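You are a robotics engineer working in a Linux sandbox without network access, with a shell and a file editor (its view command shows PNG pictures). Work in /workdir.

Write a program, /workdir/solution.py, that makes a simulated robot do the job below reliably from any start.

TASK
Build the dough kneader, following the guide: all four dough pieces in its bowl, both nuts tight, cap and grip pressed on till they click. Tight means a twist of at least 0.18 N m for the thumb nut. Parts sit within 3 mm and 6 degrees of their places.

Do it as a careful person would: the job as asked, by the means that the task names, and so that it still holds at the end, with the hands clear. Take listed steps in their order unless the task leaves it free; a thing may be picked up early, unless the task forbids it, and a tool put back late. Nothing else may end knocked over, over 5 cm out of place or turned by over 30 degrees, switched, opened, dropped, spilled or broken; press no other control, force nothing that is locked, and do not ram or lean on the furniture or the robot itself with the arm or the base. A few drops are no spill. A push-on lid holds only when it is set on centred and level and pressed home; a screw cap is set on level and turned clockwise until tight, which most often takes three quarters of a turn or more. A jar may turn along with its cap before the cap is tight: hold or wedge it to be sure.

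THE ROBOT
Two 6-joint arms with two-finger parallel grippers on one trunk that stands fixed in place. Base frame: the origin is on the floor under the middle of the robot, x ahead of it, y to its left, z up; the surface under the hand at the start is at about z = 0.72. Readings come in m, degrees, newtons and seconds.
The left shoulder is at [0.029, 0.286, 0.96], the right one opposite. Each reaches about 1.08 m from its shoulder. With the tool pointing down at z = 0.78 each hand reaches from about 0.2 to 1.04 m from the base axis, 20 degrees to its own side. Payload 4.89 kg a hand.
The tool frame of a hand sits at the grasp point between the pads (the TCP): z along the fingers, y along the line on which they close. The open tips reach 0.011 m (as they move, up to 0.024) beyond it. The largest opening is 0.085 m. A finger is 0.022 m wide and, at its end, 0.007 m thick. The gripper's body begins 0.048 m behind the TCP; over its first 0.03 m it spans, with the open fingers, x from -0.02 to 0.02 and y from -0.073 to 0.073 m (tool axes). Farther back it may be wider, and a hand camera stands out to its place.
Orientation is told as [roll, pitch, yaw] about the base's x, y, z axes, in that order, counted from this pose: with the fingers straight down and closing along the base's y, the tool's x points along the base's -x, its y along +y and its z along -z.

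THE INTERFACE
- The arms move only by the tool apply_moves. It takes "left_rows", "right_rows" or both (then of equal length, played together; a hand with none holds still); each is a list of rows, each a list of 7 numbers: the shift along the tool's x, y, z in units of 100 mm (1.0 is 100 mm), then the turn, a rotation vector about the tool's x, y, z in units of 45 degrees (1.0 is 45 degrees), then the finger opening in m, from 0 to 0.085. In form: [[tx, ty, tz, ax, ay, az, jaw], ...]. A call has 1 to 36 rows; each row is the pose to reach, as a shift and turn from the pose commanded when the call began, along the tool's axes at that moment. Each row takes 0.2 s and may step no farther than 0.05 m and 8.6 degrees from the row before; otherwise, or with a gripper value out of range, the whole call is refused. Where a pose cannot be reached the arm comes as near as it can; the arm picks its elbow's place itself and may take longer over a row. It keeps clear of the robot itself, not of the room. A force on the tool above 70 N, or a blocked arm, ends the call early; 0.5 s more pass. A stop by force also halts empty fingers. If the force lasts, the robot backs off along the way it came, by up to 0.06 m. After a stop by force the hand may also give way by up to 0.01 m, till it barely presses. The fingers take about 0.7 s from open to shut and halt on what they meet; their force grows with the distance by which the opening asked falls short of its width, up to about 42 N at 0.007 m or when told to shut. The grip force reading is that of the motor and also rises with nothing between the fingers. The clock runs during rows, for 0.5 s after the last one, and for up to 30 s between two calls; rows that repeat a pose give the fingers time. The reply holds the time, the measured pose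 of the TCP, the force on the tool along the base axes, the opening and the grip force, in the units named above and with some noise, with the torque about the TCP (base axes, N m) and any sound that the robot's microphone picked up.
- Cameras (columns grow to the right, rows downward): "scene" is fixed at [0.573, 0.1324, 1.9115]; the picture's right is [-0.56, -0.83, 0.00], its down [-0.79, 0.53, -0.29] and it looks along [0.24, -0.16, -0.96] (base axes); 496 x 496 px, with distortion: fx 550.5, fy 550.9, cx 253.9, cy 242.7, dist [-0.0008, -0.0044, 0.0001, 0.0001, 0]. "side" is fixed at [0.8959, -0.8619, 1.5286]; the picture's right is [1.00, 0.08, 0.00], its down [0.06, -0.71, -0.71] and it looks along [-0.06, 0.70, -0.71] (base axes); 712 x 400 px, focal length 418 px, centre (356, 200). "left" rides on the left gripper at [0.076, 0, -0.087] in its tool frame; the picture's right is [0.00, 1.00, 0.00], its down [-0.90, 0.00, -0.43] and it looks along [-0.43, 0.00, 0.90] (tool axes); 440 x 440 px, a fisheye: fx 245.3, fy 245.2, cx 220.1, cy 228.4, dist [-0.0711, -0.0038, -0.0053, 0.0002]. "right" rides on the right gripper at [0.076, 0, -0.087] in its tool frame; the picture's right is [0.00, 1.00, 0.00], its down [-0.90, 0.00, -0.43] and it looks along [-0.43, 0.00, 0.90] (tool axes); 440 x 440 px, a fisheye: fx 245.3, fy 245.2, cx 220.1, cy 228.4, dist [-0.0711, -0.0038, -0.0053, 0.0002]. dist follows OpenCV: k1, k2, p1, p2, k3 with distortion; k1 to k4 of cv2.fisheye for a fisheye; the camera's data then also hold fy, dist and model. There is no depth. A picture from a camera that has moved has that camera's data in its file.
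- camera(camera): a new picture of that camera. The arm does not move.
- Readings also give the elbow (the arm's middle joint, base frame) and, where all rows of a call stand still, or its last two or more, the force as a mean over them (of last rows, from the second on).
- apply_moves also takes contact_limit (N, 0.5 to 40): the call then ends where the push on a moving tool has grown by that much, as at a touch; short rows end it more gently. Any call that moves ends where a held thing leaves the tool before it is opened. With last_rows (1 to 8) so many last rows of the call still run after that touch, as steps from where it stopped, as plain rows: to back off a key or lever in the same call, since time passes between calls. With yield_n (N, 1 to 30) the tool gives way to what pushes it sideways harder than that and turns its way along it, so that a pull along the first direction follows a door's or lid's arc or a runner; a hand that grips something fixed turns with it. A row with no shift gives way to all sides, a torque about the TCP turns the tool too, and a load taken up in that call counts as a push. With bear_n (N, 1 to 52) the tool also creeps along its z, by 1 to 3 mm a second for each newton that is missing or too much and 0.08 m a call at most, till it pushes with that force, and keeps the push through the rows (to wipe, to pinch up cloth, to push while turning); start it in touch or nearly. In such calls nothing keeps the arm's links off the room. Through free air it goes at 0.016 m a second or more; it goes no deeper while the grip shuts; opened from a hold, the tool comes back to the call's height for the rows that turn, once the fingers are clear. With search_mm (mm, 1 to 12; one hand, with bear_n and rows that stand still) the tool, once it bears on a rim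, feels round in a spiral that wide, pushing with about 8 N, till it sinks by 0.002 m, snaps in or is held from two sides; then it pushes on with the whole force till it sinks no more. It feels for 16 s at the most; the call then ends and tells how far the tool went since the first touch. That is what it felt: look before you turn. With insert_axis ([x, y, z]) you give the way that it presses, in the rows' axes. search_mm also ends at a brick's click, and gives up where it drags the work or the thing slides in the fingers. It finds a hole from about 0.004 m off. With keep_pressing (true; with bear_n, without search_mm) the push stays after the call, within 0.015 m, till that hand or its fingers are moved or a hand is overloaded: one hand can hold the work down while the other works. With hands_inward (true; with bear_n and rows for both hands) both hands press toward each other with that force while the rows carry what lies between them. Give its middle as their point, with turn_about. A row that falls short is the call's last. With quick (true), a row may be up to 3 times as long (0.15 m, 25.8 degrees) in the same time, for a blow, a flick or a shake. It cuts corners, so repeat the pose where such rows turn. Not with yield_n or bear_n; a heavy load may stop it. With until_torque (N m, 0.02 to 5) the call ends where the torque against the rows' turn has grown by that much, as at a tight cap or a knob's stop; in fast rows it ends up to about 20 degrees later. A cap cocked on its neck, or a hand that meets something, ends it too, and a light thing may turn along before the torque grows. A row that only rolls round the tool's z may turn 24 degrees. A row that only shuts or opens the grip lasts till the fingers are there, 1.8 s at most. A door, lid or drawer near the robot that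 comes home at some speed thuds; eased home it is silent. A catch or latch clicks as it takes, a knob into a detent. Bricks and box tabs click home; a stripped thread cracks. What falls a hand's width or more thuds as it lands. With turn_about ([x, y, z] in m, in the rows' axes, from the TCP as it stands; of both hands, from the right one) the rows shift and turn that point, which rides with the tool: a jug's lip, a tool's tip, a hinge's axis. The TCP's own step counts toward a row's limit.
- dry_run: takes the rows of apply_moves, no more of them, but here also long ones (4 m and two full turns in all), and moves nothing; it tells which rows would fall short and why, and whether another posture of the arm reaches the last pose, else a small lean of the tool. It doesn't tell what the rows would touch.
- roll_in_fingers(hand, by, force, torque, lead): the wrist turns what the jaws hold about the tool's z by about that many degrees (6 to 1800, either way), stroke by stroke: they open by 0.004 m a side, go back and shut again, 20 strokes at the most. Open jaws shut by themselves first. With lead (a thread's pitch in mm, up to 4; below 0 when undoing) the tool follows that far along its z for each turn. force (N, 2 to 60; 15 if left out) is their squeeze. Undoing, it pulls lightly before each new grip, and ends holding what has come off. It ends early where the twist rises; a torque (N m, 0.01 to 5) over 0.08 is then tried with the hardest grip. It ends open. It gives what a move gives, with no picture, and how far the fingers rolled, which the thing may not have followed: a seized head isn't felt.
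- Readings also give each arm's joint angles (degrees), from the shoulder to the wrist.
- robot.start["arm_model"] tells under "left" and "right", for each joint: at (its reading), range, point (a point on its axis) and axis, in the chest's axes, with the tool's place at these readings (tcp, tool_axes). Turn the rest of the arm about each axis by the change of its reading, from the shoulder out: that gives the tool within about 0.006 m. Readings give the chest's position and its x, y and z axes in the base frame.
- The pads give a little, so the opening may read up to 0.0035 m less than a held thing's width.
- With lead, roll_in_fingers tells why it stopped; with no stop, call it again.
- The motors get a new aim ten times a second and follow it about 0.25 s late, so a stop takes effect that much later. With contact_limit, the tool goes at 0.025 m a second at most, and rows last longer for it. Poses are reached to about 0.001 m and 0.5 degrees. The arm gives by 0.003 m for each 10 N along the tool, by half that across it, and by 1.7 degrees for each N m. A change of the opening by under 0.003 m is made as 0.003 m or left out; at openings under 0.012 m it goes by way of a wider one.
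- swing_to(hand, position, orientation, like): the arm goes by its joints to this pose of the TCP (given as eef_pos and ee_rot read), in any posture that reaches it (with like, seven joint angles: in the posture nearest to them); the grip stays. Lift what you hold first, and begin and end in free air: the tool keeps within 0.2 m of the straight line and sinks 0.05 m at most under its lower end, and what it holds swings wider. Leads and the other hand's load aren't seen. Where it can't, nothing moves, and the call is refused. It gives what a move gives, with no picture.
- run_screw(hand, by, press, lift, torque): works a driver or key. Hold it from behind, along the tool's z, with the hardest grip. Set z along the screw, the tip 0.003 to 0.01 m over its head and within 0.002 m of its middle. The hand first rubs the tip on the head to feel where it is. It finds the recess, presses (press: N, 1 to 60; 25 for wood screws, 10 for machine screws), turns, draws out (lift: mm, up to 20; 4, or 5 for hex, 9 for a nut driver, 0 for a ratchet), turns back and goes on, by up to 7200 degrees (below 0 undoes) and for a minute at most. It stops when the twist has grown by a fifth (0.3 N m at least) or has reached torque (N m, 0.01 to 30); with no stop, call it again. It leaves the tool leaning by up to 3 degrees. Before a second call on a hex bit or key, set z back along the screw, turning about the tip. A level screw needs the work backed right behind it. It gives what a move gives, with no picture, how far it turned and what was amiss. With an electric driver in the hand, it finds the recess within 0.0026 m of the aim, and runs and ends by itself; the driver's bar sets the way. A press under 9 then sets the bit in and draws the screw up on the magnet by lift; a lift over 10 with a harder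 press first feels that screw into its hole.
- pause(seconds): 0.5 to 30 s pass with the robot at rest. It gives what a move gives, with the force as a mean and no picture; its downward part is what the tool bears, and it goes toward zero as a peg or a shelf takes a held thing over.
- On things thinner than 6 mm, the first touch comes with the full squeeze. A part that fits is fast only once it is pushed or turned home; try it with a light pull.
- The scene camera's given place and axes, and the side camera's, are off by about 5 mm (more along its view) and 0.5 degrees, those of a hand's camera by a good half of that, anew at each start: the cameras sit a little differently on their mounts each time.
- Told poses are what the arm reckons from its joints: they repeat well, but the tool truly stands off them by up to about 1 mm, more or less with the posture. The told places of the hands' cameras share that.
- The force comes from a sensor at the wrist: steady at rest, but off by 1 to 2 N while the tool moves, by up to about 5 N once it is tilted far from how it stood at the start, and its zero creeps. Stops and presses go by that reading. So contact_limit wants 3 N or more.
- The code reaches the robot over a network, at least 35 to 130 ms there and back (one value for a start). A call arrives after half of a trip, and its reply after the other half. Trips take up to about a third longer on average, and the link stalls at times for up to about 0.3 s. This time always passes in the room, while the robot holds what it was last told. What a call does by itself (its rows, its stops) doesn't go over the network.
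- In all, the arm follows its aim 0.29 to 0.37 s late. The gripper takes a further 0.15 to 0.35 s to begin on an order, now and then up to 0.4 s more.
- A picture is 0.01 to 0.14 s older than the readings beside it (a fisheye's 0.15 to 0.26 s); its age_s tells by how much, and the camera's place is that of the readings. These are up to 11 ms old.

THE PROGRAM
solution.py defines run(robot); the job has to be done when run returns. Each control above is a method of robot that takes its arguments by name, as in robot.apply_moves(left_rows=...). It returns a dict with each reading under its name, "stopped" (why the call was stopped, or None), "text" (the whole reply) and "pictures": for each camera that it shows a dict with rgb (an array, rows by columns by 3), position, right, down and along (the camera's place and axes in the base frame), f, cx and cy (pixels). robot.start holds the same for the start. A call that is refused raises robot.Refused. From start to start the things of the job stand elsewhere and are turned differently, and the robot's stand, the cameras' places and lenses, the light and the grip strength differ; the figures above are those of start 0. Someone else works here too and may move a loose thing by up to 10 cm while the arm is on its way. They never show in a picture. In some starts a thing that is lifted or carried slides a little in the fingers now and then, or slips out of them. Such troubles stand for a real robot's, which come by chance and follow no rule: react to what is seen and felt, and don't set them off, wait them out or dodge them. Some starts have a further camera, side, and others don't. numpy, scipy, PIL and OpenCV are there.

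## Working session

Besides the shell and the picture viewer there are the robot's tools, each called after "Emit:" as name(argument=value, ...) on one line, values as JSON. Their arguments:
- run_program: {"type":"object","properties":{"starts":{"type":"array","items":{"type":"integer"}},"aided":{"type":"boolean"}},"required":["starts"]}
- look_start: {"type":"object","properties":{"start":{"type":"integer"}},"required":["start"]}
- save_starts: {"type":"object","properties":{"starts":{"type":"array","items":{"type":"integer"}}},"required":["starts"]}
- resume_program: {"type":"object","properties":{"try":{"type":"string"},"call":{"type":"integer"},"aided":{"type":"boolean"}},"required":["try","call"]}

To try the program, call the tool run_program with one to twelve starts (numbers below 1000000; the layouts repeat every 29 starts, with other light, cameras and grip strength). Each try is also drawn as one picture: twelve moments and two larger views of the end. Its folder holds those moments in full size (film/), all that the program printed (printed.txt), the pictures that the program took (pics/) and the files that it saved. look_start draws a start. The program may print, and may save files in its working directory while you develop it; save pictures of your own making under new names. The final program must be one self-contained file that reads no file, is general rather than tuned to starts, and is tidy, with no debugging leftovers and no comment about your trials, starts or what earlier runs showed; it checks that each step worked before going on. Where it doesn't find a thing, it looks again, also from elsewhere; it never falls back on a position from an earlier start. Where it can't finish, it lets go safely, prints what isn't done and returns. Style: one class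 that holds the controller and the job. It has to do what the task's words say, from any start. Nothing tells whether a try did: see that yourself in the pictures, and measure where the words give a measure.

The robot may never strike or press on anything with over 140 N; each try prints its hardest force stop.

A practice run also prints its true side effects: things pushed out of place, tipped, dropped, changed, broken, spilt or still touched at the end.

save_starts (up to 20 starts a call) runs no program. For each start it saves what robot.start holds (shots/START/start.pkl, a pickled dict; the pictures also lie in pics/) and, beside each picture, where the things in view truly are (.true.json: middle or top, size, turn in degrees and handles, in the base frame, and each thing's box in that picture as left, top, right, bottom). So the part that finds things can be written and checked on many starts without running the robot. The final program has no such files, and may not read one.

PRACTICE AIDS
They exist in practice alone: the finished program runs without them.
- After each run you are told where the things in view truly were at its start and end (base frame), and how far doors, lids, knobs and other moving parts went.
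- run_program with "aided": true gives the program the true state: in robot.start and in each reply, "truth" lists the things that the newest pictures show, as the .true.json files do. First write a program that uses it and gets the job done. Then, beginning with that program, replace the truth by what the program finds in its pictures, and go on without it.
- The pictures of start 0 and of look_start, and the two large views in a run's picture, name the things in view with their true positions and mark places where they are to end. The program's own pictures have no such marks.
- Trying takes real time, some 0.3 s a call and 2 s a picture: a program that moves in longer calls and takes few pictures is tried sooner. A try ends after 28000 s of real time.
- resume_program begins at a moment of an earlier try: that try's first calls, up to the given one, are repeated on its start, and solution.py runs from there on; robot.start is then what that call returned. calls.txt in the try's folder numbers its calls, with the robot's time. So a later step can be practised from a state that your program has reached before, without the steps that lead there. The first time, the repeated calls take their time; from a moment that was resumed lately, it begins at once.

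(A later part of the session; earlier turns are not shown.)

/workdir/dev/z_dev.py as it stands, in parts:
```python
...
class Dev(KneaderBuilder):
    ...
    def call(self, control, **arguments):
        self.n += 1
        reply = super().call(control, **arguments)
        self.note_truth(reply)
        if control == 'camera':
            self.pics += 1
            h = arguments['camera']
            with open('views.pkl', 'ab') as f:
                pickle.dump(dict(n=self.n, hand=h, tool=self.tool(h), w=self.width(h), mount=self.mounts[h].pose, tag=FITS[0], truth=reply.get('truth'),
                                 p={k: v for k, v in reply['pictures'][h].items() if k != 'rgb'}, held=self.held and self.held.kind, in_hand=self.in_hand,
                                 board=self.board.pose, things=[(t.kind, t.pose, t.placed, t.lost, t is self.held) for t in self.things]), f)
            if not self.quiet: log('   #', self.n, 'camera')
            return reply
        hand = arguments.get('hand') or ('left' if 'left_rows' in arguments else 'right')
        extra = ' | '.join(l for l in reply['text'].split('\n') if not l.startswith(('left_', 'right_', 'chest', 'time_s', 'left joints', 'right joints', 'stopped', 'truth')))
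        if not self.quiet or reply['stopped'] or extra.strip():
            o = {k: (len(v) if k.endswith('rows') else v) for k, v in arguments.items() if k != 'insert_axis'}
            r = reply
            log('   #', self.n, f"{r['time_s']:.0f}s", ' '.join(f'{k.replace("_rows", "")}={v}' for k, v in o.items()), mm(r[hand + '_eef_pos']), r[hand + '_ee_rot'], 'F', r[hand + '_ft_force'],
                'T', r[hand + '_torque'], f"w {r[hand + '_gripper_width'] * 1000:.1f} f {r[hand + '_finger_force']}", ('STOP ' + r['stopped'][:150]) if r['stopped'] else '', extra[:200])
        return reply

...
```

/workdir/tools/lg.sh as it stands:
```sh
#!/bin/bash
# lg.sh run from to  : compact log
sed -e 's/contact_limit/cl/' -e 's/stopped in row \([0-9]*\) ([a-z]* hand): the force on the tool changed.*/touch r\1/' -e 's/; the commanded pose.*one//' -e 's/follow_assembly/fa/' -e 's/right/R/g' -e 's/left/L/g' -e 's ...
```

```bash
cd /workdir && for r in 019_start36 019_start55; do echo $r; grep -E "SETBACK|heard|70 N|in_place|END" runs/$r/log.txt | sed -e 's/\[.*heard/ heard/' | cut -c1-200; done
```

```text
019_start36
  in_place bowl True [ 1.2 -1.5  0.5] fast False
  in_place paddle True [ 0.1 -0.2  1.8] fast False
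  in_place dough True  fast False
  in_place dough True  fast False
  SETBACK the part slipped out of the fingers
  in_place dough True  fast False
  in_place dough True  fast False
  in_place bar True [1.4 0.7 0.7] fast False
  in_place nut True [0.9 0.  0.5] fast True
  in_place nut True [0.5 0.3 0.7] fast True
  in_place bush True [ 0.6 -0.   1.1] fast False
  in_place crank True [1.8 1.4 6.3] fast False
   # 538 1539s right=12 bear_n=26  heard: snap
  in_place cap True [ 0.4 -0.2  2. ] fast True
  in_place grip True [ 0.4 -0.4  2.1] fast False
   # 631 1751s right=12 bear_n=21  heard: snap
  in_place grip True [ 0.6 -1.9  2.3] fast True
END call 645 t 1788 cpu 128 pics 189
019_start55
   # 63 166s right=12 contact_limit=35 [798.6 -126.8 780.6] [0.7, -0.3, -70.2] F [-0.4, -1.0, 2.3] T [0.11, 0.03, 0.03] w 0.0 f 35.6 STOP stopped in row 5 (right hand): the force on the tool passed it
   # 64 168s right=4 [798.7 -126.8 780.7] [0.7, -0.3, -70.2] F [-0.3, -0.9, 1.3] T [0.14, -0.03, 0.02] w 21.8 f 0.0  stops so far: 1, the hardest at 70 N
   # 65 170s right=7 [798.3 -126.7 800.4] [0.7, -0.3, -70.2] F [-0.5, -0.1, 0.2] T [0.0, -0.04, -0.03] w 21.8 f 0.1  stops so far: 1, the hardest at 70 N
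   # 66 174s right=13 [874.6 -95.7 1022.8] [0.0, 4.5, -150.3] F [-0.4, -1.1, -0.2] T [0.17, -0.02, 0.01] w 84.6 f 0.0  stops so far: 1, the hardest at 70 N
   # 68 178s right=16 [770.5 -14.9 984.5] [0.1, -25.6, -44.9] F [0.1, -2.1, 1.4] T [0.36, 0.1, 0.07] w 84.6 f 0.0  stops so far: 1, the hardest at 70 N
   # 70 182s right=16 [771.6 -193.4 984.6] [0.1, -25.4, 45.1] F [0.6, -0.3, 0.1] T [0.11, 0.08, 0.02] w 84.6 f 0.0  stops so far: 1, the hardest at 70 N
   # 72 187s right=16 [807.1 -135.0 794.7] [0.3, -0.4, -60.1] F [0.4, -1.2, 0.9] T [0.2, 0.08, 0.02] w 21.5 f 0.0  stops so far: 1, the hardest at 70 N
   # 74 188s right=2 contact_limit=5 [805.7 -135.0 794.9] [-0.3, -0.6, -60.0] F [0.0, 0.3, 0.6] T [-0.01, 0.0, 0.03] w 21.5 f 0.0  stops so far: 1, the hardest at 70 N
   # 75 192s right=20 contact_limit=4 [807.1 -134.9 773.0] [0.2, -0.4, -60.0] F [-0.2, -0.2, 1.6] T [0.02, 0.03, -0.01] w 21.5 f 0.2 STOP stopped in row 18 (right hand): the force on the tool changed 
   # 76 194s right=5 [806.4 -134.8 775.6] [0.3, -0.4, -60.0] F [-0.4, -0.1, 0.4] T [0.01, -0.03, -0.01] w 21.5 f 0.0  stops so far: 1, the hardest at 70 N
   # 77 196s right=4 [807.8 -134.3 776.7] [0.8, -0.4, -60.6] F [5.1, 2.3, 0.4] T [0.15, -0.21, -0.31] w 5.9 f 43.8  stops so far: 1, the hardest at 70 N
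   # 78 198s right=12 contact_limit=35 [804.0 -137.0 780.5] [1.8, -0.5, -60.5] F [-0.5, -1.0, 1.0] T [0.12, -0.02, 0.0] w 0.0 f 35.4 STOP stopped in row 5 (right hand): the force on the tool passed it
   # 79 200s right=4 [804.1 -136.8 780.5] [1.8, -0.5, -60.5] F [-0.3, -0.6, 1.0] T [0.09, -0.07, 0.0] w 21.8 f 0.0  stops so far: 2, the hardest at 70 N
   # 80 202s right=7 [804.1 -136.7 801.0] [1.9, -0.5, -60.5] F [-0.9, -0.7, -0.4] T [0.1, -0.12, 0.01] w 21.8 f 0.0  stops so far: 2, the hardest at 70 N
   # 81 206s right=14 [875.7 -95.5 1022.5] [0.1, 4.4, -150.0] F [0.0, -0.5, 0.0] T [0.1, 0.01, 0.0] w 85.0 f 0.0  stops so far: 2, the hardest at 70 N
   # 83 210s right=18 [750.9 -40.4 985.9] [0.0, -25.3, -30.2] F [0.3, -2.9, 1.2] T [0.44, 0.13, 0.11] w 85.0 f 0.1  stops so far: 2, the hardest at 70 N
   # 85 214s right=16 [798.6 -213.1 984.7] [-0.2, -25.5, 60.0] F [0.0, 0.0, 0.5] T [0.05, 0.03, -0.02] w 85.0 f 0.1  stops so far: 2, the hardest at 70 N
   # 87 220s right=20 [797.7 -125.6 795.3] [0.3, -0.1, -69.8] F [0.2, -0.8, 0.4] T [0.14, 0.02, 0.0] w 21.5 f 0.1  stops so far: 2, the hardest at 70 N
   # 89 221s right=2 contact_limit=5 [797.9 -125.7 795.5] [-0.1, 0.0, -69.8] F [0.1, -0.7, 0.3] T [0.11, -0.01, 0.0] w 21.5 f 0.1  stops so far: 2, the hardest at 70 N
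   # 90 226s right=20 contact_limit=4 [797.9 -125.7 772.6] [0.3, -0.1, -70.3] F [0.0, -0.8, 1.0] T [0.11, 0.02, 0.0] w 21.5 f 0.0 STOP stopped in row 18 (right hand): the force on the tool changed by 
   # 91 227s right=5 [797.5 -125.6 775.9] [0.3, -0.1, -70.3] F [-0.6, -0.1, 0.3] T [0.04, -0.08, 0.0] w 21.5 f 0.0  stops so far: 2, the hardest at 70 N
   # 92 230s right=4 [799.5 -125.5 777.0] [0.8, -0.1, -70.8] F [4.7, 0.4, 1.2] T [0.22, -0.17, -0.26] w 5.5 f 42.9  stops so far: 2, the hardest at 70 N
   # 93 231s right=11 contact_limit=35 [781.6 -132.0 776.2] [0.4, -0.1, -70.3] F [0.3, -1.1, 0.0] T [0.17, 0.05, 0.02] w 0.0 f 34.9 STOP stopped in row 5 (right hand): the held thing left the tool; th
   # 94 233s right=4 [781.2 -132.2 775.9] [0.3, -0.1, -70.3] F [-1.3, -1.0, -0.4] T [0.0, 0.19, 0.02] w 21.8 f 0.1  stops so far: 2, the hardest at 70 N
   # 95 235s right=7 [781.4 -132.2 796.0] [0.4, -0.1, -70.3] F [-0.3, -1.0, 0.4] T [0.17, -0.05, 0.0] w 21.8 f 0.1  stops so far: 2, the hardest at 70 N
   # 96 239s right=13 [857.3 -101.4 1024.0] [0.0, 4.5, -149.8] F [-0.3, -0.6, -0.3] T [0.12, -0.06, -0.01] w 85.0 f 0.1  stops so far: 2, the hardest at 70 N
   # 98 243s right=16 [755.0 -18.9 985.6] [-0.1, -25.2, -45.2] F [1.3, -1.6, 1.2] T [0.28, 0.26, 0.0] w 85.0 f 0.1  stops so far: 2, the hardest at 70 N
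   # 100 247s right=16 [753.7 -198.9 985.4] [-0.2, -25.7, 45.0] F [-0.3, -0.6, 0.4] T [0.12, 0.02, 0.02] w 85.0 f 0.0  stops so far: 2, the hardest at 70 N
   # 102 252s right=20 [809.7 -147.2 936.5] [3.8, 6.9, -104.8] F [-0.6, -0.6, 0.7] T [0.13, -0.08, 0.01] w 85.0 f 0.0  stops so far: 2, the hardest at 70 N
   # 103 254s right=6 [816.6 -136.4 927.1] [0.2, 4.6, -135.0] F [0.3, -0.8, 0.7] T [0.13, 0.07, 0.01] w 85.0 f 0.1  stops so far: 2, the hardest at 70 N
   # 105 258s right=14 [870.5 -137.4 926.7] [0.2, 4.9, -45.2] F [-0.5, -0.7, 0.3] T [0.08, -0.06, -0.01] w 85.0 f 0.1  stops so far: 2, the hardest at 70 N
   # 107 262s right=16 [872.4 -83.8 926.3] [0.1, 4.6, 59.9] F [0.1, -0.2, 0.9] T [0.05, 0.01, 0.02] w 85.0 f 0.0  stops so far: 2, the hardest at 70 N
   # 109 266s right=12 [817.1 -81.4 926.6] [0.2, 4.9, 135.3] F [0.5, -0.9, 1.0] T [0.14, 0.09, 0.01] w 85.0 f 0.0  stops so far: 2, the hardest at 70 N
   # 111 277s right=8 [892.6 -225.9 984.1] [0.2, -25.7, 105.0] F [-0.8, 0.0, -0.2] T [0.08, -0.11, -0.04] w 85.0 f 0.1  stops so far: 2, the hardest at 70 N
   # 113 282s right=16 [738.0 -135.3 984.4] [0.1, -25.8, 14.8] F [0.9, -1.5, 1.4] T [0.26, 0.23, 0.06] w 85.0 f 0.0  stops so far: 2, the hardest at 70 N
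   # 115 286s right=20 [869.0 -89.1 1022.6] [-0.3, 4.4, -120.1] F [0.0, -1.0, 0.2] T [0.17, 0.02, 0.01] w 85.0 f 0.1  stops so far: 2, the hardest at 70 N
   # 117 290s right=10 [802.2 -137.1 795.3] [-0.2, -0.1, -60.0] F [-0.1, -0.4, 0.3] T [0.07, 0.0, 0.0] w 21.5 f 0.1  stops so far: 2, the hardest at 70 N
   # 119 292s right=2 contact_limit=5 [800.9 -136.8 794.1] [-0.2, -0.1, -60.0] F [-0.1, -1.0, 0.2] T [0.16, -0.01, -0.02] w 21.5 f 0.0  stops so far: 2, the hardest at 70 N
   # 120 296s right=20 contact_limit=4 [801.4 -136.8 772.8] [0.0, 0.4, -60.0] F [-0.1, -0.9, 2.2] T [0.16, 0.01, 0.01] w 21.5 f 0.1 STOP stopped in row 18 (right hand): the force on the tool changed b
   # 121 297s right=5 [801.3 -137.1 775.8] [0.0, 0.4, -60.0] F [-0.1, -0.8, 0.8] T [0.14, 0.0, 0.0] w 21.5 f 0.1  stops so far: 2, the hardest at 70 N
   # 122 299s right=4 [802.3 -136.4 776.8] [0.4, 0.4, -60.4] F [3.1, 0.6, -0.3] T [0.26, -0.15, -0.21] w 5.9 f 44.1  stops so far: 2, the hardest at 70 N
   # 123 301s right=11 contact_limit=35 [784.3 -147.7 775.5] [0.3, 0.2, -59.9] F [0.3, -0.4, 1.5] T [0.08, 0.05, 0.0] w 0.0 f 35.2 STOP stopped in row 6 (right hand): the held thing left the tool; the
   # 124 303s right=4 [783.8 -148.1 775.2] [0.2, 0.2, -59.9] F [-1.7, -1.2, -0.3] T [-0.02, 0.1, 0.01] w 21.8 f 0.0  stops so far: 2, the hardest at 70 N
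   # 125 305s right=7 [783.9 -147.9 795.4] [0.3, 0.2, -59.8] F [-0.2, 0.1, -0.8] T [0.0, -0.02, 0.0] w 21.8 f 0.0  stops so far: 2, the hardest at 70 N
   # 126 309s right=14 [855.5 -106.2 1022.7] [-0.1, 4.5, -150.1] F [-0.7, -0.4, 0.6] T [0.09, -0.08, 0.0] w 85.0 f 0.1  stops so far: 2, the hardest at 70 N
   # 128 313s right=18 [732.5 -51.7 984.9] [0.2, -25.5, -30.0] F [0.9, -1.4, 1.5] T [0.24, 0.24, 0.01] w 85.0 f 0.2  stops so far: 2, the hardest at 70 N
   # 130 318s right=17 [778.4 -224.7 985.1] [-0.4, -25.5, 60.3] F [0.1, -1.0, 0.1] T [0.18, 0.04, 0.03] w 85.0 f 0.0  stops so far: 2, the hardest at 70 N
   # 132 322s right=14 [449.5 -518.4 1051.7] [-0.2, 0.1, 0.0] F [0.3, -0.4, 0.9] T [0.07, 0.06, 0.02] w 85.0 f 0.1  stops so far: 2, the hardest at 70 N
   # 133 326s left=17 [932.1 252.7 927.5] [0.0, -25.4, -89.8] F [-0.5, 0.5, -0.8] T [-0.11, -0.06, 0.07] w 85.0 f 0.0  stops so far: 2, the hardest at 70 N
   # 135 329s left=13 [836.8 180.9 928.6] [-0.2, -25.5, -15.1] F [0.3, -0.1, -0.8] T [-0.01, -0.01, 0.02] w 85.0 f 0.1  stops so far: 2, the hardest at 70 N
   # 137 333s left=13 [882.7 69.0 927.5] [0.0, -25.7, 60.0] F [-0.4, 0.0, -1.7] T [0.1, -0.08, -0.01] w 85.0 f 0.1  stops so far: 2, the hardest at 70 N
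   # 139 337s left=9 [741.3 -171.3 985.7] [-0.1, -25.2, 30.1] F [0.5, 0.2, -1.3] T [0.03, 0.0, 0.0] w 85.0 f 0.0  stops so far: 2, the hardest at 70 N
   # 141 340s left=9 [728.1 -76.1 985.2] [0.0, -25.8, -14.9] F [-0.4, -0.1, -1.4] T [-0.02, -0.15, 0.02] w 85.0 f 0.1  stops so far: 2, the hardest at 70 N
   # 143 342s left=9 [786.9 0.4 984.8] [0.0, -25.3, -60.0] F [-0.2, 0.4, -0.2] T [-0.08, -0.05, 0.03] w 85.0 f 0.0  stops so far: 2, the hardest at 70 N
   # 145 346s left=11 [927.6 246.2 860.2] [-16.1, -0.1, 2.4] F [-0.7, 0.7, 0.3] T [-0.09, -0.11, 0.05] w 16.0 f 0.1  stops so far: 2, the hardest at 70 N
   # 147 348s left=5 contact_limit=5 [927.5 246.0 840.8] [-15.6, -0.6, 2.3] F [-0.2, 0.8, -0.3] T [-0.13, -0.03, 0.04] w 16.0 f 0.2  stops so far: 2, the hardest at 70 N
   # 148 351s left=11 contact_limit=5 [927.3 235.2 803.4] [-16.0, -0.2, 2.3] F [-0.3, 0.4, -0.2] T [-0.08, -0.03, 0.04] w 16.0 f 0.0  stops so far: 2, the hardest at 70 N
   # 149 352s left=3 contact_limit=3 [927.3 234.3 801.6] [-16.0, -0.2, 2.3] F [-0.5, 0.3, -0.6] T [-0.07, -0.08, 0.05] w 16.0 f 0.1  stops so far: 2, the hardest at 70 N
   # 150 354s left=4 [927.4 234.5 801.8] [-16.1, -0.2, 2.9] F [-0.3, 1.0, -0.4] T [-0.13, -0.18, 0.1] w 4.7 f 41.1  stops so far: 2, the hardest at 70 N
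   # 151 356s left=5 contact_limit=20 [927.3 234.9 816.4] [-15.7, -0.2, 2.8] F [-0.7, -0.2, -3.6] T [0.18, -0.09, 0.05] w 4.7 f 41.3  stops so far: 2, the hardest at 70 N
   # 152 361s left=20 [810.8 -37.5 925.2] [-16.6, -1.9, 31.4] F [-0.4, 0.4, -2.9] T [0.11, 0.05, 0.03] w 4.7 f 41.7  stops so far: 2, the hardest at 70 N
   # 153 362s left=3 [812.8 -37.3 904.4] [-16.5, -2.3, 31.9] F [0.6, 0.4, -3.3] T [0.08, 0.17, 0.0] w 4.7 f 41.2  stops so far: 2, the hardest at 70 N
   # 155 366s left=13 contact_limit=5 [812.4 -37.7 847.2] [-16.4, -1.3, 31.9] F [0.1, 0.0, -2.9] T [0.15, 0.11, 0.03] w 4.7 f 42.0  stops so far: 2, the hardest at 70 N
   # 156 368s left=5 contact_limit=4 [812.1 -37.4 835.7] [-16.1, -2.1, 31.4] F [-0.6, 0.1, -3.9] T [0.06, 0.03, 0.03] w 4.7 f 41.5  stops so far: 2, the hardest at 70 N
   # 157 370s left=11 contact_limit=4 [813.9 -36.3 823.9] [-16.7, -1.4, 31.7] F [0.4, 0.1, -2.6] T [0.13, 0.09, 0.04] w 4.7 f 41.4 STOP stopped in row 11 (left hand): the force on the tool changed by 
   # 158 372s left=4 [813.9 -36.2 824.0] [-16.7, -1.4, 31.7] F [-0.3, -0.3, 0.2] T [0.05, -0.06, 0.04] w 16.0 f 0.0  stops so far: 2, the hardest at 70 N
   # 159 374s left=6 [807.5 -28.1 858.1] [-16.7, -1.4, 31.7] F [0.1, 0.4, -0.8] T [-0.08, -0.02, 0.0] w 16.0 f 0.0  stops so far: 2, the hardest at 70 N
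   # 160 377s left=10 [758.5 -106.6 947.6] [0.2, -25.7, -0.3] F [0.6, 0.4, -1.4] T [-0.05, -0.02, -0.02] w 85.0 f 0.1  stops so far: 2, the hardest at 70 N
   # 162 380s left=9 [788.5 -36.6 948.2] [-0.1, -25.3, -44.7] F [0.3, 0.3, -1.2] T [-0.11, -0.02, -0.02] w 85.0 f 0.0  stops so far: 2, the hardest at 70 N
   # 164 382s left=9 [856.7 -8.2 948.6] [0.1, -25.5, -90.1] F [-0.3, 0.1, -0.2] T [-0.04, -0.06, 0.06] w 85.0 f 0.1  stops so far: 2, the hardest at 70 N
  in_place bowl True [ 1.3 -1.4  1.9] fast False
   # 166 388s left=22 [450.4 520.7 1048.4] [0.0, 0.0, 0.0] F [0.2, 0.1, 0.0] T [0.0, 0.03, 0.03] w 85.0 f 0.0  stops so far: 2, the hardest at 70 N
   # 167 393s right=19 [945.7 -255.8 928.6] [-0.2, -25.4, -74.9] F [0.0, -1.2, 0.4] T [0.17, 0.05, 0.0] w 85.0 f 0.0  stops so far: 2, the hardest at 70 N
   # 169 397s right=15 [895.7 -343.1 928.6] [0.0, -25.6, 14.9] F [0.4, -1.6, 0.8] T [0.28, 0.13, 0.08] w 85.0 f 0.1  stops so far: 2, the hardest at 70 N
   # 171 402s right=20 [960.9 -323.1 946.8] [0.0, 4.7, 150.1] F [0.6, -1.2, 0.9] T [0.2, 0.07, -0.01] w 85.0 f 0.0  stops so far: 2, the hardest at 70 N
   # 173 406s right=9 [889.3 -227.7 986.6] [0.0, -25.6, 105.0] F [-0.5, -0.9, 0.0] T [0.17, -0.11, -0.02] w 85.0 f 0.0  stops so far: 2, the hardest at 70 N
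   # 175 410s right=16 [734.9 -138.3 986.3] [-0.1, -25.4, 15.1] F [0.6, -2.4, 1.3] T [0.36, 0.17, 0.12] w 85.0 f 0.1  stops so far: 2, the hardest at 70 N
   # 177 415s right=20 [864.7 -91.6 1024.2] [0.2, 4.6, -120.2] F [-0.3, -1.2, 0.4] T [0.19, -0.04, -0.01] w 85.0 f 0.0  stops so far: 2, the hardest at 70 N
   # 179 420s right=19 [954.4 -324.5 916.0] [-0.1, -6.6, 0.0] F [0.1, -1.6, 1.9] T [0.25, 0.05, 0.03] w 26.1 f 0.0  stops so far: 2, the hardest at 70 N
   # 181 422s right=5 contact_limit=5 [954.2 -324.8 896.5] [-0.1, -6.6, 0.0] F [-0.6, -0.6, 1.1] T [0.12, -0.02, 0.02] w 26.1 f 0.0  stops so far: 2, the hardest at 70 N
   # 182 426s right=16 contact_limit=5 [962.2 -324.9 837.3] [-0.1, -7.1, -0.6] F [0.0, -0.7, 1.2] T [0.13, 0.02, 0.01] w 26.1 f 0.0  stops so far: 2, the hardest at 70 N
   # 183 428s right=3 contact_limit=3 [962.0 -325.1 835.5] [0.4, -7.0, -0.1] F [0.4, -0.6, 1.3] T [0.12, 0.07, 0.01] w 26.1 f 0.1  stops so far: 2, the hardest at 70 N
   # 184 430s right=4 [962.0 -325.1 835.4] [0.4, -7.0, -0.1] F [0.2, -0.7, 0.8] T [0.11, 0.03, 0.01] w 14.0 f 43.9  stops so far: 2, the hardest at 70 N
   # 185 432s right=5 contact_limit=20 [962.3 -325.1 850.1] [0.4, -7.0, -0.1] F [-0.2, -1.6, -0.5] T [0.26, -0.01, 0.03] w 14.0 f 43.7  stops so far: 2, the hardest at 70 N
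   # 186 436s right=18 [849.9 -105.8 930.6] [0.9, -9.0, 1.1] F [0.2, -1.2, 0.8] T [0.21, 0.08, 0.03] w 14.0 f 43.5  stops so far: 2, the hardest at 70 N
   # 188 439s right=10 contact_limit=5 [849.7 -107.7 890.7] [1.0, -9.5, 1.1] F [-0.3, -1.3, 0.6] T [0.2, 0.01, 0.04] w 14.0 f 43.7  stops so far: 2, the hardest at 70 N
   # 189 441s right=5 contact_limit=4 [849.7 -107.3 879.6] [1.5, -9.5, 1.5] F [0.5, -1.3, 0.0] T [0.19, 0.09, 0.03] w 14.0 f 44.5  stops so far: 2, the hardest at 70 N
   # 190 445s right=17 contact_limit=4 [850.4 -107.2 860.0] [1.4, -9.1, 1.0] F [-0.1, -1.6, 2.7] T [0.25, 0.01, 0.04] w 14.0 f 43.8 STOP stopped in row 17 (right hand): the force on the tool changed b
   # 191 447s right=4 [850.4 -107.2 860.0] [1.5, -9.1, 1.0] F [0.0, -1.7, 1.7] T [0.26, 0.06, 0.04] w 26.5 f 0.1  stops so far: 2, the hardest at 70 N
< truncated lines 110-415 >
....1] F [-0.7, 1.0, -1.2] T [0.03, -0.02, 0.05] w 33.5 f 0.0  stops so far: 2, the hardest at 70 N
   # 608 1681s right=4 [754.9 -471.7 755.3] [0.1, 45.2, -30.1] F [-0.4, 0.8, -1.1] T [0.05, -0.01, 0.05] w 21.8 f 44.0  stops so far: 2, the hardest at 70 N
   # 609 1683s right=5 contact_limit=20 [754.6 -471.6 769.7] [0.1, 45.3, -30.1] F [-0.8, 1.3, -2.4] T [0.04, 0.08, 0.1] w 21.8 f 44.0  stops so far: 2, the hardest at 70 N
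   # 610 1688s right=20 [798.6 -480.6 810.7] [3.2, -21.2, -18.2] F [-0.9, -2.4, 0.7] T [0.34, -0.07, 0.1] w 21.8 f 43.6  stops so far: 2, the hardest at 70 N
   # 611 1691s right=13 [728.4 -460.0 773.4] [0.3, -45.0, -15.1] F [-0.7, -2.9, 2.7] T [0.43, 0.25, 0.24] w 21.8 f 44.0  stops so far: 2, the hardest at 70 N
   # 613 1692s right=2 contact_limit=5 [727.1 -459.9 772.0] [-0.1, -47.2, -14.8] F [0.1, -3.3, 1.2] T [0.45, 0.18, 0.27] w 21.8 f 43.7  stops so far: 2, the hardest at 70 N
   # 614 1695s right=7 contact_limit=4 [728.3 -460.1 756.2] [-0.1, -47.2, -14.8] F [0.0, -3.7, 1.4] T [0.47, 0.18, 0.32] w 21.8 f 43.7  stops so far: 2, the hardest at 70 N
   # 615 1697s right=6 contact_limit=3 [728.1 -460.0 752.9] [0.0, -47.3, -14.9] F [0.6, -4.2, 3.2] T [0.52, 0.23, 0.37] w 21.8 f 43.3  stops so far: 2, the hardest at 70 N
   # 616 1699s right=4 [727.9 -460.0 752.9] [-0.1, -47.2, -14.8] F [0.1, -4.1, 1.6] T [0.5, 0.24, 0.38] w 33.5 f 0.0  stops so far: 2, the hardest at 70 N
   # 617 1701s right=5 [712.4 -455.5 766.9] [-0.1, -47.2, -14.8] F [-0.1, -3.8, 1.0] T [0.49, 0.15, 0.34] w 33.5 f 0.0  stops so far: 2, the hardest at 70 N
   # 618 1706s right=20 [745.8 -451.2 853.3] [0.2, -25.3, -105.5] F [-0.3, -0.8, -0.4] T [0.08, -0.03, 0.02] w 85.0 f 0.2  stops so far: 2, the hardest at 70 N
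   # 619 1707s right=4 [746.8 -451.3 812.7] [0.2, -25.3, -105.0] F [-0.6, -1.3, 1.4] T [0.23, -0.09, 0.02] w 85.0 f 0.1  stops so far: 2, the hardest at 70 N
   # 621 1711s right=15 [730.0 -460.1 813.3] [-0.3, -25.3, -15.1] F [0.4, -3.1, 0.4] T [0.44, 0.1, 0.14] w 85.0 f 0.0  stops so far: 2, the hardest at 70 N
   # 623 1715s right=15 [740.4 -477.6 812.9] [0.1, -25.6, 75.4] F [0.1, -0.7, -0.3] T [0.16, -0.01, 0.02] w 85.0 f 0.1  stops so far: 2, the hardest at 70 N
   # 625 1720s right=15 [741.7 -463.9 796.5] [-0.1, -0.1, -14.1] F [-1.6, -2.0, 0.4] T [0.29, -0.25, 0.01] w 33.9 f 0.1  stops so far: 2, the hardest at 70 N
   # 627 1722s right=5 contact_limit=5 [741.4 -463.6 776.5] [-0.1, -0.1, -14.1] F [-0.2, -2.2, 1.0] T [0.34, -0.06, 0.02] w 33.9 f 0.0  stops so far: 2, the hardest at 70 N
   # 628 1724s right=6 contact_limit=5 [741.4 -463.8 759.2] [-0.1, -0.1, -14.1] F [-0.2, -0.4, 0.9] T [0.05, -0.06, 0.03] w 33.9 f 0.1  stops so far: 2, the hardest at 70 N
   # 629 1725s right=4 contact_limit=3 [741.5 -464.6 756.2] [0.4, 0.0, -14.1] F [-0.5, -0.7, 1.6] T [0.12, -0.08, -0.01] w 33.9 f 0.2  stops so far: 2, the hardest at 70 N
   # 630 1727s right=4 [741.5 -464.6 756.3] [0.4, 0.0, -13.6] F [-1.0, -1.3, 1.4] T [0.19, -0.15, 0.01] w 21.8 f 43.8  stops so far: 2, the hardest at 70 N
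   # 631 1729s right=5 contact_limit=20 [742.2 -464.2 771.4] [0.4, 0.0, -13.6] F [-1.3, -0.7, 0.4] T [0.09, -0.22, 0.0] w 21.8 f 43.7  stops so far: 2, the hardest at 70 N
   # 632 1734s right=20 [854.7 -105.4 950.6] [0.1, 0.2, 30.9] F [-0.8, -1.1, 1.0] T [0.18, -0.15, 0.01] w 21.8 f 43.6  stops so far: 2, the hardest at 70 N
   # 633 1735s right=4 [853.8 -106.7 932.1] [0.6, -0.6, 30.9] F [-0.4, -1.3, 0.9] T [0.2, -0.06, 0.01] w 21.8 f 43.6  stops so far: 2, the hardest at 70 N
   # 635 1737s right=2 contact_limit=5 [853.7 -105.5 931.7] [0.4, 0.1, 31.4] F [-0.1, -1.3, 1.8] T [0.19, -0.04, -0.01] w 21.8 f 44.5  stops so far: 2, the hardest at 70 N
   # 636 1738s right=5 contact_limit=4 [852.9 -105.5 921.1] [0.1, -0.4, 30.9] F [-0.5, -2.2, 1.2] T [0.34, -0.08, 0.02] w 21.8 f 43.9  stops so far: 2, the hardest at 70 N
   # 637 1741s right=12 contact_limit=4 [853.5 -106.3 910.2] [0.4, 0.1, 30.9] F [0.2, -1.2, 1.7] T [0.21, -0.02, 0.01] w 21.8 f 44.2 STOP stopped in row 12 (right hand): the force on the tool changed 
   # 638 1744s right=12 bear_n=26  heard: snap | stops so far: 2, the hardest at 70 N
   # 639 1747s right=8 [853.8 -105.6 908.5] [0.3, -0.2, 30.9] F [0.6, -0.8, 5.5] T [0.2, -0.3, -0.01] w 21.8 f 43.9  stops so far: 2, the hardest at 70 N
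   # 640 1749s right=4 [853.7 -105.6 908.5] [0.2, -0.3, 30.9] F [-1.2, -1.3, 1.4] T [0.19, -0.21, -0.01] w 33.5 f 0.0  stops so far: 2, the hardest at 70 N
   # 641 1750s right=4 [853.6 -106.7 927.5] [0.4, 0.0, 30.9] F [-1.3, -0.6, 0.6] T [0.1, -0.22, 0.02] w 33.5 f 0.1  stops so far: 2, the hardest at 70 N
   # 642 1754s right=13 [842.6 -98.1 964.0] [0.1, -25.6, -30.0] F [0.1, -2.4, 1.0] T [0.37, 0.08, 0.07] w 84.6 f 0.0  stops so far: 2, the hardest at 70 N
   # 644 1758s right=15 [847.6 -117.3 963.4] [0.2, -25.6, 59.7] F [-0.7, -1.7, 0.1] T [0.27, -0.08, -0.01] w 84.6 f 0.1  stops so far: 2, the hardest at 70 N
   # 646 1762s right=18 [828.7 -104.6 960.2] [0.3, 4.6, -179.9] F [0.4, -1.5, 0.6] T [0.24, 0.03, 0.02] w 84.6 f 0.1  stops so far: 2, the hardest at 70 N
  in_place cap True [ 1.  -0.9  2. ] fast True
   # 648 1768s right=20 [513.5 -508.4 1064.7] [-0.4, -0.1, 23.4] F [0.0, -1.0, 1.1] T [0.15, 0.0, 0.01] w 84.6 f 0.0  stops so far: 2, the hardest at 70 N
   # 649 1770s right=5 [450.2 -519.4 1049.8] [0.2, 0.1, 0.3] F [-0.7, -1.5, 1.7] T [0.24, -0.11, 0.0] w 84.6 f 0.1  stops so far: 2, the hardest at 70 N
   # 650 1774s left=18 [876.6 315.5 827.6] [-0.2, -10.3, -120.0] F [0.0, 1.1, -0.1] T [-0.17, 0.02, 0.03] w 84.6 f 0.1  stops so far: 2, the hardest at 70 N
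   # 652 1779s left=16 [854.5 320.9 825.5] [-0.4, -25.5, -14.7] F [1.0, 1.4, 0.0] T [-0.21, 0.13, -0.1] w 84.6 f 0.1  stops so far: 2, the hardest at 70 N
   # 654 1782s left=15 [870.4 294.0 824.9] [0.0, -25.7, 75.0] F [0.3, 0.3, -0.7] T [0.0, 0.04, 0.0] w 84.6 f 0.0  stops so far: 2, the hardest at 70 N
   # 656 1788s left=9 [842.3 297.1 799.2] [-0.4, -40.0, 37.1] F [1.1, 0.4, -1.4] T [0.04, 0.03, 0.05] w 38.2 f 0.1  stops so far: 2, the hardest at 70 N
   # 658 1790s left=5 contact_limit=5 [842.0 296.8 779.2] [0.1, -40.3, 36.7] F [0.5, 0.9, -0.5] T [-0.09, 0.03, -0.03] w 38.2 f 0.1  stops so far: 2, the hardest at 70 N
   # 659 1792s left=9 contact_limit=5 [857.0 308.6 757.7] [0.2, -40.2, 37.2] F [0.5, 0.9, -0.6] T [-0.08, 0.01, -0.02] w 38.2 f 0.1  stops so far: 2, the hardest at 70 N
   # 660 1793s left=3 contact_limit=3 [857.8 308.8 756.4] [-0.4, -40.0, 37.1] F [0.8, 1.1, -1.1] T [-0.08, 0.02, -0.03] w 38.2 f 0.1  stops so far: 2, the hardest at 70 N
   # 661 1796s left=4 [857.8 308.7 756.5] [-0.4, -40.0, 37.1] F [1.3, 0.8, -1.0] T [-0.05, 0.04, 0.0] w 26.1 f 44.0  stops so far: 2, the hardest at 70 N
   # 662 1797s left=5 contact_limit=20 [857.5 309.0 771.3] [-0.3, -40.0, 37.1] F [1.4, 0.6, -1.8] T [0.02, 0.03, 0.02] w 26.1 f 44.1  stops so far: 2, the hardest at 70 N
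   # 663 1802s left=20 [584.5 -81.8 881.2] [-0.2, 45.2, 15.1] F [-0.8, 1.4, -0.8] T [-0.11, 0.0, 0.2] w 26.1 f 43.4  stops so far: 2, the hardest at 70 N
   # 664 1804s left=7 [585.1 -81.0 781.1] [-0.1, 45.1, 15.1] F [-1.1, 0.8, -0.3] T [-0.05, -0.08, 0.16] w 26.1 f 43.9  stops so far: 2, the hardest at 70 N
   # 666 1806s left=2 contact_limit=5 [585.1 -81.0 781.1] [-0.1, 45.1, 15.1] F [-1.0, 0.8, -0.3] T [-0.06, -0.05, 0.16] w 26.1 f 44.1  stops so far: 2, the hardest at 70 N
   # 667 1808s left=7 contact_limit=4 [585.1 -82.5 764.9] [-0.1, 45.1, 15.1] F [-1.6, 2.3, -0.9] T [-0.22, -0.07, 0.33] w 26.1 f 43.7  stops so far: 2, the hardest at 70 N
   # 668 1810s left=6 contact_limit=3 [586.2 -81.2 761.3] [0.0, 45.7, 15.7] F [-1.1, 2.1, 1.3] T [-0.19, 0.02, 0.25] w 26.1 f 43.9  stops so far: 2, the hardest at 70 N
   # 669 1811s left=4 [586.3 -81.1 760.2] [0.0, 45.7, 15.7] F [-0.8, 1.3, -0.3] T [-0.11, -0.05, 0.21] w 38.2 f 0.1  stops so far: 2, the hardest at 70 N
   # 670 1813s left=6 [606.4 -74.9 781.3] [0.0, 45.7, 15.7] F [-0.9, 0.9, -1.0] T [-0.09, 0.02, 0.16] w 38.2 f 0.1  stops so far: 2, the hardest at 70 N
   # 671 1818s left=20 [516.7 474.7 1046.7] [-6.2, 3.2, 0.7] F [0.6, 0.8, 0.7] T [-0.1, 0.07, 0.01] w 85.0 f 0.1  stops so far: 2, the hardest at 70 N
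   # 672 1820s left=5 [450.5 519.8 1050.2] [0.4, 0.0, 0.0] F [0.3, 1.3, 0.9] T [-0.19, 0.05, 0.01] w 85.0 f 0.0  stops so far: 2, the hardest at 70 N
   # 673 1824s right=16 [553.9 -86.2 823.3] [-0.4, -25.8, 0.0] F [-0.2, -2.0, 1.5] T [0.31, 0.08, 0.11] w 84.6 f 0.1  stops so far: 2, the hardest at 70 N
   # 675 1828s right=16 [573.1 -107.8 825.0] [0.0, -25.8, 89.9] F [-0.8, -1.0, -0.5] T [0.23, -0.14, -0.06] w 84.6 f 0.1  stops so far: 2, the hardest at 70 N
   # 677 1832s right=14 [595.5 -84.4 824.3] [0.3, -25.7, 179.9] F [-0.9, -0.1, -0.6] T [0.01, -0.11, 0.01] w 84.6 f 0.0  stops so far: 2, the hardest at 70 N
   # 679 1838s right=20 [574.0 -83.7 814.2] [1.1, 1.9, 31.1] F [-0.6, -1.3, 1.0] T [0.19, -0.11, 0.0] w 37.8 f 0.1  stops so far: 2, the hardest at 70 N
   # 680 1839s right=4 [569.6 -84.8 816.0] [0.0, -0.2, 16.2] F [-0.3, -1.6, 0.7] T [0.22, -0.07, -0.01] w 37.8 f 0.0  stops so far: 2, the hardest at 70 N
   # 682 1841s right=6 contact_limit=5 [570.7 -84.6 795.3] [0.1, 0.4, 16.2] F [0.0, -1.9, 1.1] T [0.28, -0.04, 0.0] w 37.8 f 0.1  stops so far: 2, the hardest at 70 N
   # 683 1844s right=8 contact_limit=5 [570.0 -84.8 767.2] [0.0, -0.1, 16.2] F [-0.7, -1.4, 1.7] T [0.22, -0.12, 0.02] w 37.8 f 0.1  stops so far: 2, the hardest at 70 N
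   # 684 1845s right=3 contact_limit=3 [570.1 -84.7 765.1] [0.0, -0.1, 16.2] F [-0.4, -0.6, 1.3] T [0.08, -0.06, 0.0] w 37.8 f 0.1  stops so far: 2, the hardest at 70 N
   # 685 1847s right=4 [570.1 -84.0 765.2] [0.0, -0.1, 16.2] F [-0.5, -0.3, 1.8] T [0.05, -0.05, 0.01] w 26.1 f 43.9  stops so far: 2, the hardest at 70 N
   # 686 1849s right=5 contact_limit=20 [570.1 -84.3 780.2] [0.0, -0.1, 16.2] F [-0.6, -1.8, 0.0] T [0.27, -0.11, -0.01] w 26.1 f 43.6  stops so far: 2, the hardest at 70 N
   # 687 1853s right=18 [854.1 -167.0 963.2] [-0.5, 0.1, 15.7] F [-1.5, -1.0, 0.7] T [0.16, -0.22, 0.0] w 26.1 f 43.6  stops so far: 2, the hardest at 70 N
   # 689 1855s right=2 contact_limit=5 [853.8 -167.0 962.2] [-0.1, -0.5, 15.7] F [-1.0, -1.2, 0.6] T [0.19, -0.16, 0.01] w 26.1 f 44.0  stops so far: 2, the hardest at 70 N
   # 690 1856s right=5 contact_limit=4 [854.1 -167.2 951.2] [-0.1, -0.5, 15.7] F [-0.3, -0.6, 0.6] T [0.09, -0.06, 0.0] w 26.1 f 43.7  stops so far: 2, the hardest at 70 N
   # 691 1861s right=20 contact_limit=4 [854.3 -167.4 925.3] [-0.1, -0.5, 15.7] F [-0.5, -1.0, 2.4] T [0.12, -0.07, 0.02] w 26.1 f 43.6 STOP stopped in row 20 (right hand): the force on the tool chang
   # 692 1863s right=4 [854.3 -167.4 925.3] [-0.1, -0.5, 15.7] F [-0.7, -0.7, 1.3] T [0.12, -0.12, 0.02] w 38.2 f 0.1  stops so far: 2, the hardest at 70 N
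   # 693 1865s right=6 [854.2 -167.6 955.8] [-0.1, -0.5, 15.7] F [-0.8, -1.7, 0.0] T [0.24, -0.14, 0.01] w 38.2 f 0.0  stops so far: 2, the hardest at 70 N
   # 694 1869s right=13 [838.5 -151.5 985.8] [0.3, -25.4, -45.2] F [-0.2, -1.8, 1.1] T [0.3, 0.04, 0.08] w 84.6 f 0.0  stops so far: 2, the hardest at 70 N
   # 696 1872s right=15 [839.1 -182.8 985.1] [0.1, -25.1, 45.1] F [-0.6, -2.2, 0.2] T [0.35, -0.07, 0.05] w 84.6 f 0.1  stops so far: 2, the hardest at 70 N
   # 698 1877s right=16 [854.9 -167.6 988.4] [-0.2, -10.3, 150.1] F [-0.5, -0.3, 1.5] T [0.05, -0.15, -0.01] w 84.6 f 0.0  stops so far: 2, the hardest at 70 N
  in_place grip True [ 0.3 -0.2  1.8] fast False
   # 700 1883s right=20 [853.9 -167.6 971.0] [-0.4, 0.3, 15.7] F [-1.1, -1.0, 1.7] T [0.15, -0.18, 0.05] w 0.0 f 35.2  stops so far: 2, the hardest at 70 N
   # 701 1884s right=2 contact_limit=5 [853.9 -167.7 971.0] [0.0, -0.4, 15.7] F [-1.0, -0.3, 1.7] T [0.03, -0.15, 0.02] w 0.0 f 35.1  stops so far: 2, the hardest at 70 N
   # 702 1886s right=8 contact_limit=5 [854.7 -167.6 951.0] [0.1, 0.2, 15.7] F [-0.5, -1.3, 1.1] T [0.22, -0.1, 0.03] w 0.0 f 35.7  stops so far: 2, the hardest at 70 N
   # 703 1891s left=20 [835.8 -35.8 971.6] [0.1, -55.0, -75.1] F [0.0, 1.8, -1.0] T [-0.27, -0.03, 0.02] w 0.0 f 33.3  stops so far: 2, the hardest at 70 N
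   # 704 1892s left=2 contact_limit=5 [836.6 -34.9 971.5] [0.1, -55.0, -75.1] F [0.3, 1.5, -0.4] T [-0.2, 0.0, 0.0] w 0.0 f 33.3  stops so far: 2, the hardest at 70 N
   # 705 1896s left=16 contact_limit=5 [850.8 -90.9 932.0] [0.1, -55.0, -75.1] F [-0.1, 1.3, -0.7] T [-0.21, -0.04, 0.04] w 0.0 f 33.3  stops so far: 2, the hardest at 70 N
   # 706 1899s left=14 contact_limit=4 [851.0 -90.6 919.0] [0.1, -55.0, -75.1] F [0.6, 1.3, 0.4] T [-0.2, 0.0, -0.02] w 0.0 f 33.6 STOP stopped in row 12 (left hand): the force on the tool changed by 
   # 707 1902s left=12 bear_n=45 keep_pressing=True [851.2 -88.7 917.4] [2.6, -57.1, -77.4] F [-0.9, 5.4, 45.4] T [-0.7, -0.18, 0.05] w 0.0 f 34.2  stops so far: 2, the hardest at 70 N
   # 708 1905s right=11 contact_limit=4 [853.8 -167.7 946.7] [0.1, 0.1, 15.7] F [-0.7, -1.2, 3.2] T [0.17, -0.17, 0.03] w 0.0 f 35.6 STOP stopped in row 11 (right hand): the force on the tool changed 
   # 709 1908s right=12 bear_n=16 [854.3 -168.1 944.4] [0.1, -0.2, 15.7] F [-2.1, -2.0, 15.5] T [0.23, -0.07, 0.03] w 0.0 f 33.7  stops so far: 2, the hardest at 70 N
   # 710 1911s right=12 bear_n=21  heard: snap | stops so far: 2, the hardest at 70 N
   # 711 1913s right=7 [854.6 -168.2 945.1] [0.1, 0.0, 15.7] F [-1.4, -1.9, 5.8] T [0.14, -0.21, 0.04] w 0.0 f 35.1  stops so far: 2, the hardest at 70 N
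   # 712 1916s right=7 [855.0 -168.0 962.1] [0.1, 0.1, 15.7] F [-0.6, -1.8, 1.1] T [0.26, -0.11, -0.01] w 0.0 f 35.8  stops so far: 2, the hardest at 70 N
   # 713 1920s left=13 [852.5 -90.4 918.5] [0.5, -55.3, -75.4] F [-0.2, 2.6, 6.4] T [-0.29, -0.04, 0.01] w 0.0 f 33.7  stops so far: 2, the hardest at 70 N
   # 714 1922s left=6 [850.9 -91.9 927.4] [-0.5, -55.0, -74.6] F [0.0, 1.5, -1.7] T [-0.36, -0.07, 0.02] w 0.0 f 33.8  stops so far: 2, the hardest at 70 N
   # 715 1924s left=9 [836.5 -35.5 972.2] [-0.2, -54.6, -74.7] F [0.2, 1.3, -1.3] T [-0.28, -0.05, 0.02] w 0.0 f 33.3  stops so far: 2, the hardest at 70 N
   # 716 1929s left=20 [488.7 511.3 1052.0] [-1.0, -2.8, -3.4] F [0.6, 0.9, 0.5] T [-0.12, 0.1, -0.01] w 0.0 f 33.2  stops so far: 2, the hardest at 70 N
   # 717 1933s right=13 [837.2 -152.1 986.2] [-0.1, -25.6, -44.8] F [0.3, -2.1, 0.6] T [0.3, 0.08, 0.04] w 85.0 f 0.1  stops so far: 2, the hardest at 70 N
   # 719 1937s right=15 [838.0 -184.8 984.8] [-0.4, -25.7, 44.8] F [0.1, -2.1, 0.8] T [0.28, 0.03, 0.11] w 85.0 f 0.1  stops so far: 2, the hardest at 70 N
   # 721 1942s right=16 [854.2 -168.2 987.6] [0.1, -10.7, 150.3] F [-0.2, -0.7, 0.3] T [0.1, -0.07, 0.0] w 85.0 f 0.2  stops so far: 2, the hardest at 70 N
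  in_place grip True [ 0.5 -0.8  1.4] fast True
   # 723 1948s right=21 [450.0 -519.8 1049.6] [-0.1, 0.2, -0.1] F [-1.3, -1.3, 1.6] T [0.21, -0.19, -0.01] w 85.0 f 0.1  stops so far: 2, the hardest at 70 N
END call 723 t 1948 cpu 139 pics 211
```

```bash
cd /workdir && sed -i "s/'stopped', 'truth')))/'stopped', 'truth', 'stops so far')))/" dev/z_dev.py && grep -n "stops so far" runs/019_start55/log.txt | head -1 | cut -c1-400; grep -n -A28 "def pull_base" /tmp/src_bak1/e_ctl.py; grep -l pull_base runs/*/log.txt
```

```text
31:   # 63 166s right=12 contact_limit=35 [798.6 -126.8 780.6] [0.7, -0.3, -70.2] F [-0.4, -1.0, 2.3] T [0.11, 0.03, 0.03] w 0.0 f 35.6 STOP stopped in row 5 (right hand): the force on the tool passed its limit at 70 N (the readings are from after the stop); the commanded pose is now the me stops so far: 1, the hardest at 70 N
634:    def pull_base(self, hand, base, pull):
635-        """Hooks the shut fingers into the base's ring and draws it along."""
636-        self.opening[hand] = 0.0
637-        relief, points = self.relief(), hand_points(0)
638-        hook = frame(carry(base.pose, 0.021 * Z) + 0.047 * pull.way) @ turn(Z, heading(pull.way))
639-        hook = aligned(hook, base.pose[:3, 2])
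640-        tools = np.array([hook @ turn(Y, -tilt) @ turn(Z, yaw) @ TOOL_DOWN @ shift(0, 0, -fingertip(0))
641-                          for tilt in (0, 8, 16) for yaw in (0, 90, 180, 270)])
642-        lifts = np.array([lift_needed(hand, tool, points, relief) for tool in tools])
643-        best = np.argmin(awkwardness(hand, tools) + lifts / MM)
644-        tool = shift(0, 0, lifts[best]) @ tools[best]
645-        self.travel(hand, tool)
646-        self.glance(hand, base)
647-        self.ease(hand, shift(0, 0, 0.012) @ tool)
648-        self.line(hand, shift(0, 0, -6 * MM) @ tool, 1.5 * MM, contact_limit=4)
649-        start = self.tool(hand)
650-        self.line(hand, frame((pull.length + 0.012) * hook[:3, 0]) @ start, 4 * MM, bear_n=8)
651-        drawn = max(0, (self.tool(hand) - start)[:3, 3] @ pull.way - 0.006)
652-        self.line(hand, frame(0.012 * (Z - pull.way)) @ self.tool(hand), 4 * MM)
653-        base.pose = frame(drawn * pull.way) @ base.pose
654-
655-    def set_up_base(self):
656-        """Works toward a base whose studs an upright hand can reach. Tells whether it can."""
657-        base = self.part("base")
658-        self.locate(base)
659-        if self.nuts_within_reach(base.hand, base.pose, 0.012):
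660-            return True
661-        pull = self.plan_pull(base.hand, base)
662-        for part in pull.in_way:
runs/013_start11/log.txt
runs/014_start11/log.txt
runs/014_start26/log.txt
runs/014_start5/log.txt
runs/019_start55/log.txt
```

```bash
cd /workdir && sed -i 's/ *|* *stops so far.*//' runs/019_start55/log.txt && tools/lg.sh 019_start55 "== set_up_base" "# 66 " | cut -c1-260; grep -n "^ *# 63 " runs/019_start55/log.txt; grep -n "^63\b" runs/019_start55/calls.txt | cut -c1-400
```

```text
== set_up_base  call 50 t 107 cpu 40 pics 20
  > locate base
   views till # 56
  inspect R base  True 0.58 at [868.7 -100.3 797.9] lean 0.2 yaw 90 | minus truth [-3.3 -0.3 -0.1] tilt 0 yaw -90.0
  > pull_base R base
   # 58 camera
  > glance base
     fit glance base match 0.59 score 763 moved [0.4 1.0 0.0] rot [ 0.   0.  -0.1]
   # 59 156s R=2 cl=5 [805.2 -123.3 793.8] [0.2, 0.0, -69.9] F [-0.8, -0.1, 0.6] w 22.2 f 0.1  
     TRUTH moved grip [-4.0 5.0 0.0] to [873.0 321.0 741.0] 118.0 85
   # 60 161s R=20 cl=4 [805.4 -123.3 772.6] [0.0, -0.4, -69.9] F [-0.3, -0.4, 1.3] w 22.2 f 0.0 STOP touch r19
   # 61 162s R=5 [805.2 -123.4 775.7] [0.0, -0.5, -69.9] F [-0.3, -0.8, -0.1] w 22.2 f 0.1  
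   # 62 165s R=4 [806.7 -123.1 776.5] [0.5, -0.4, -70.4] F [4.1, -0.4, -0.1] w 5.5 f 43.2  
     TRUTH moved base [-4.0 -1.0 0.0] to [868.0 -101.0 798.0] -90.0 0
   # 63 166s R=12 cl=35 [798.6 -126.8 780.6] [0.7, -0.3, -70.2] F [-0.4, -1.0, 2.3] w 0.0 f 35.6 STOP stopped in row 5 (R hand): the force on the tool passed its limit at 70 N (the readings are from after the s
   # 64 168s R=4 [798.7 -126.8 780.7] [0.7, -0.3, -70.2] F [-0.3, -0.9, 1.3] w 21.8 f 0.0
   # 65 170s R=7 [798.3 -126.7 800.4] [0.7, -0.3, -70.2] F [-0.5, -0.1, 0.2] w 21.8 f 0.1
== set_up_base  call 65 t 170 cpu 41 pics 24
  > locate base
31:   # 63 166s right=12 contact_limit=35 [798.6 -126.8 780.6] [0.7, -0.3, -70.2] F [-0.4, -1.0, 2.3] T [0.11, 0.03, 0.03] w 0.0 f 35.6 STOP stopped in row 5 (right hand): the force on the tool passed its limit at 70 N (the readings are from after the stop); the commanded pose is now the me
63:63 166.1 s apply_moves
```

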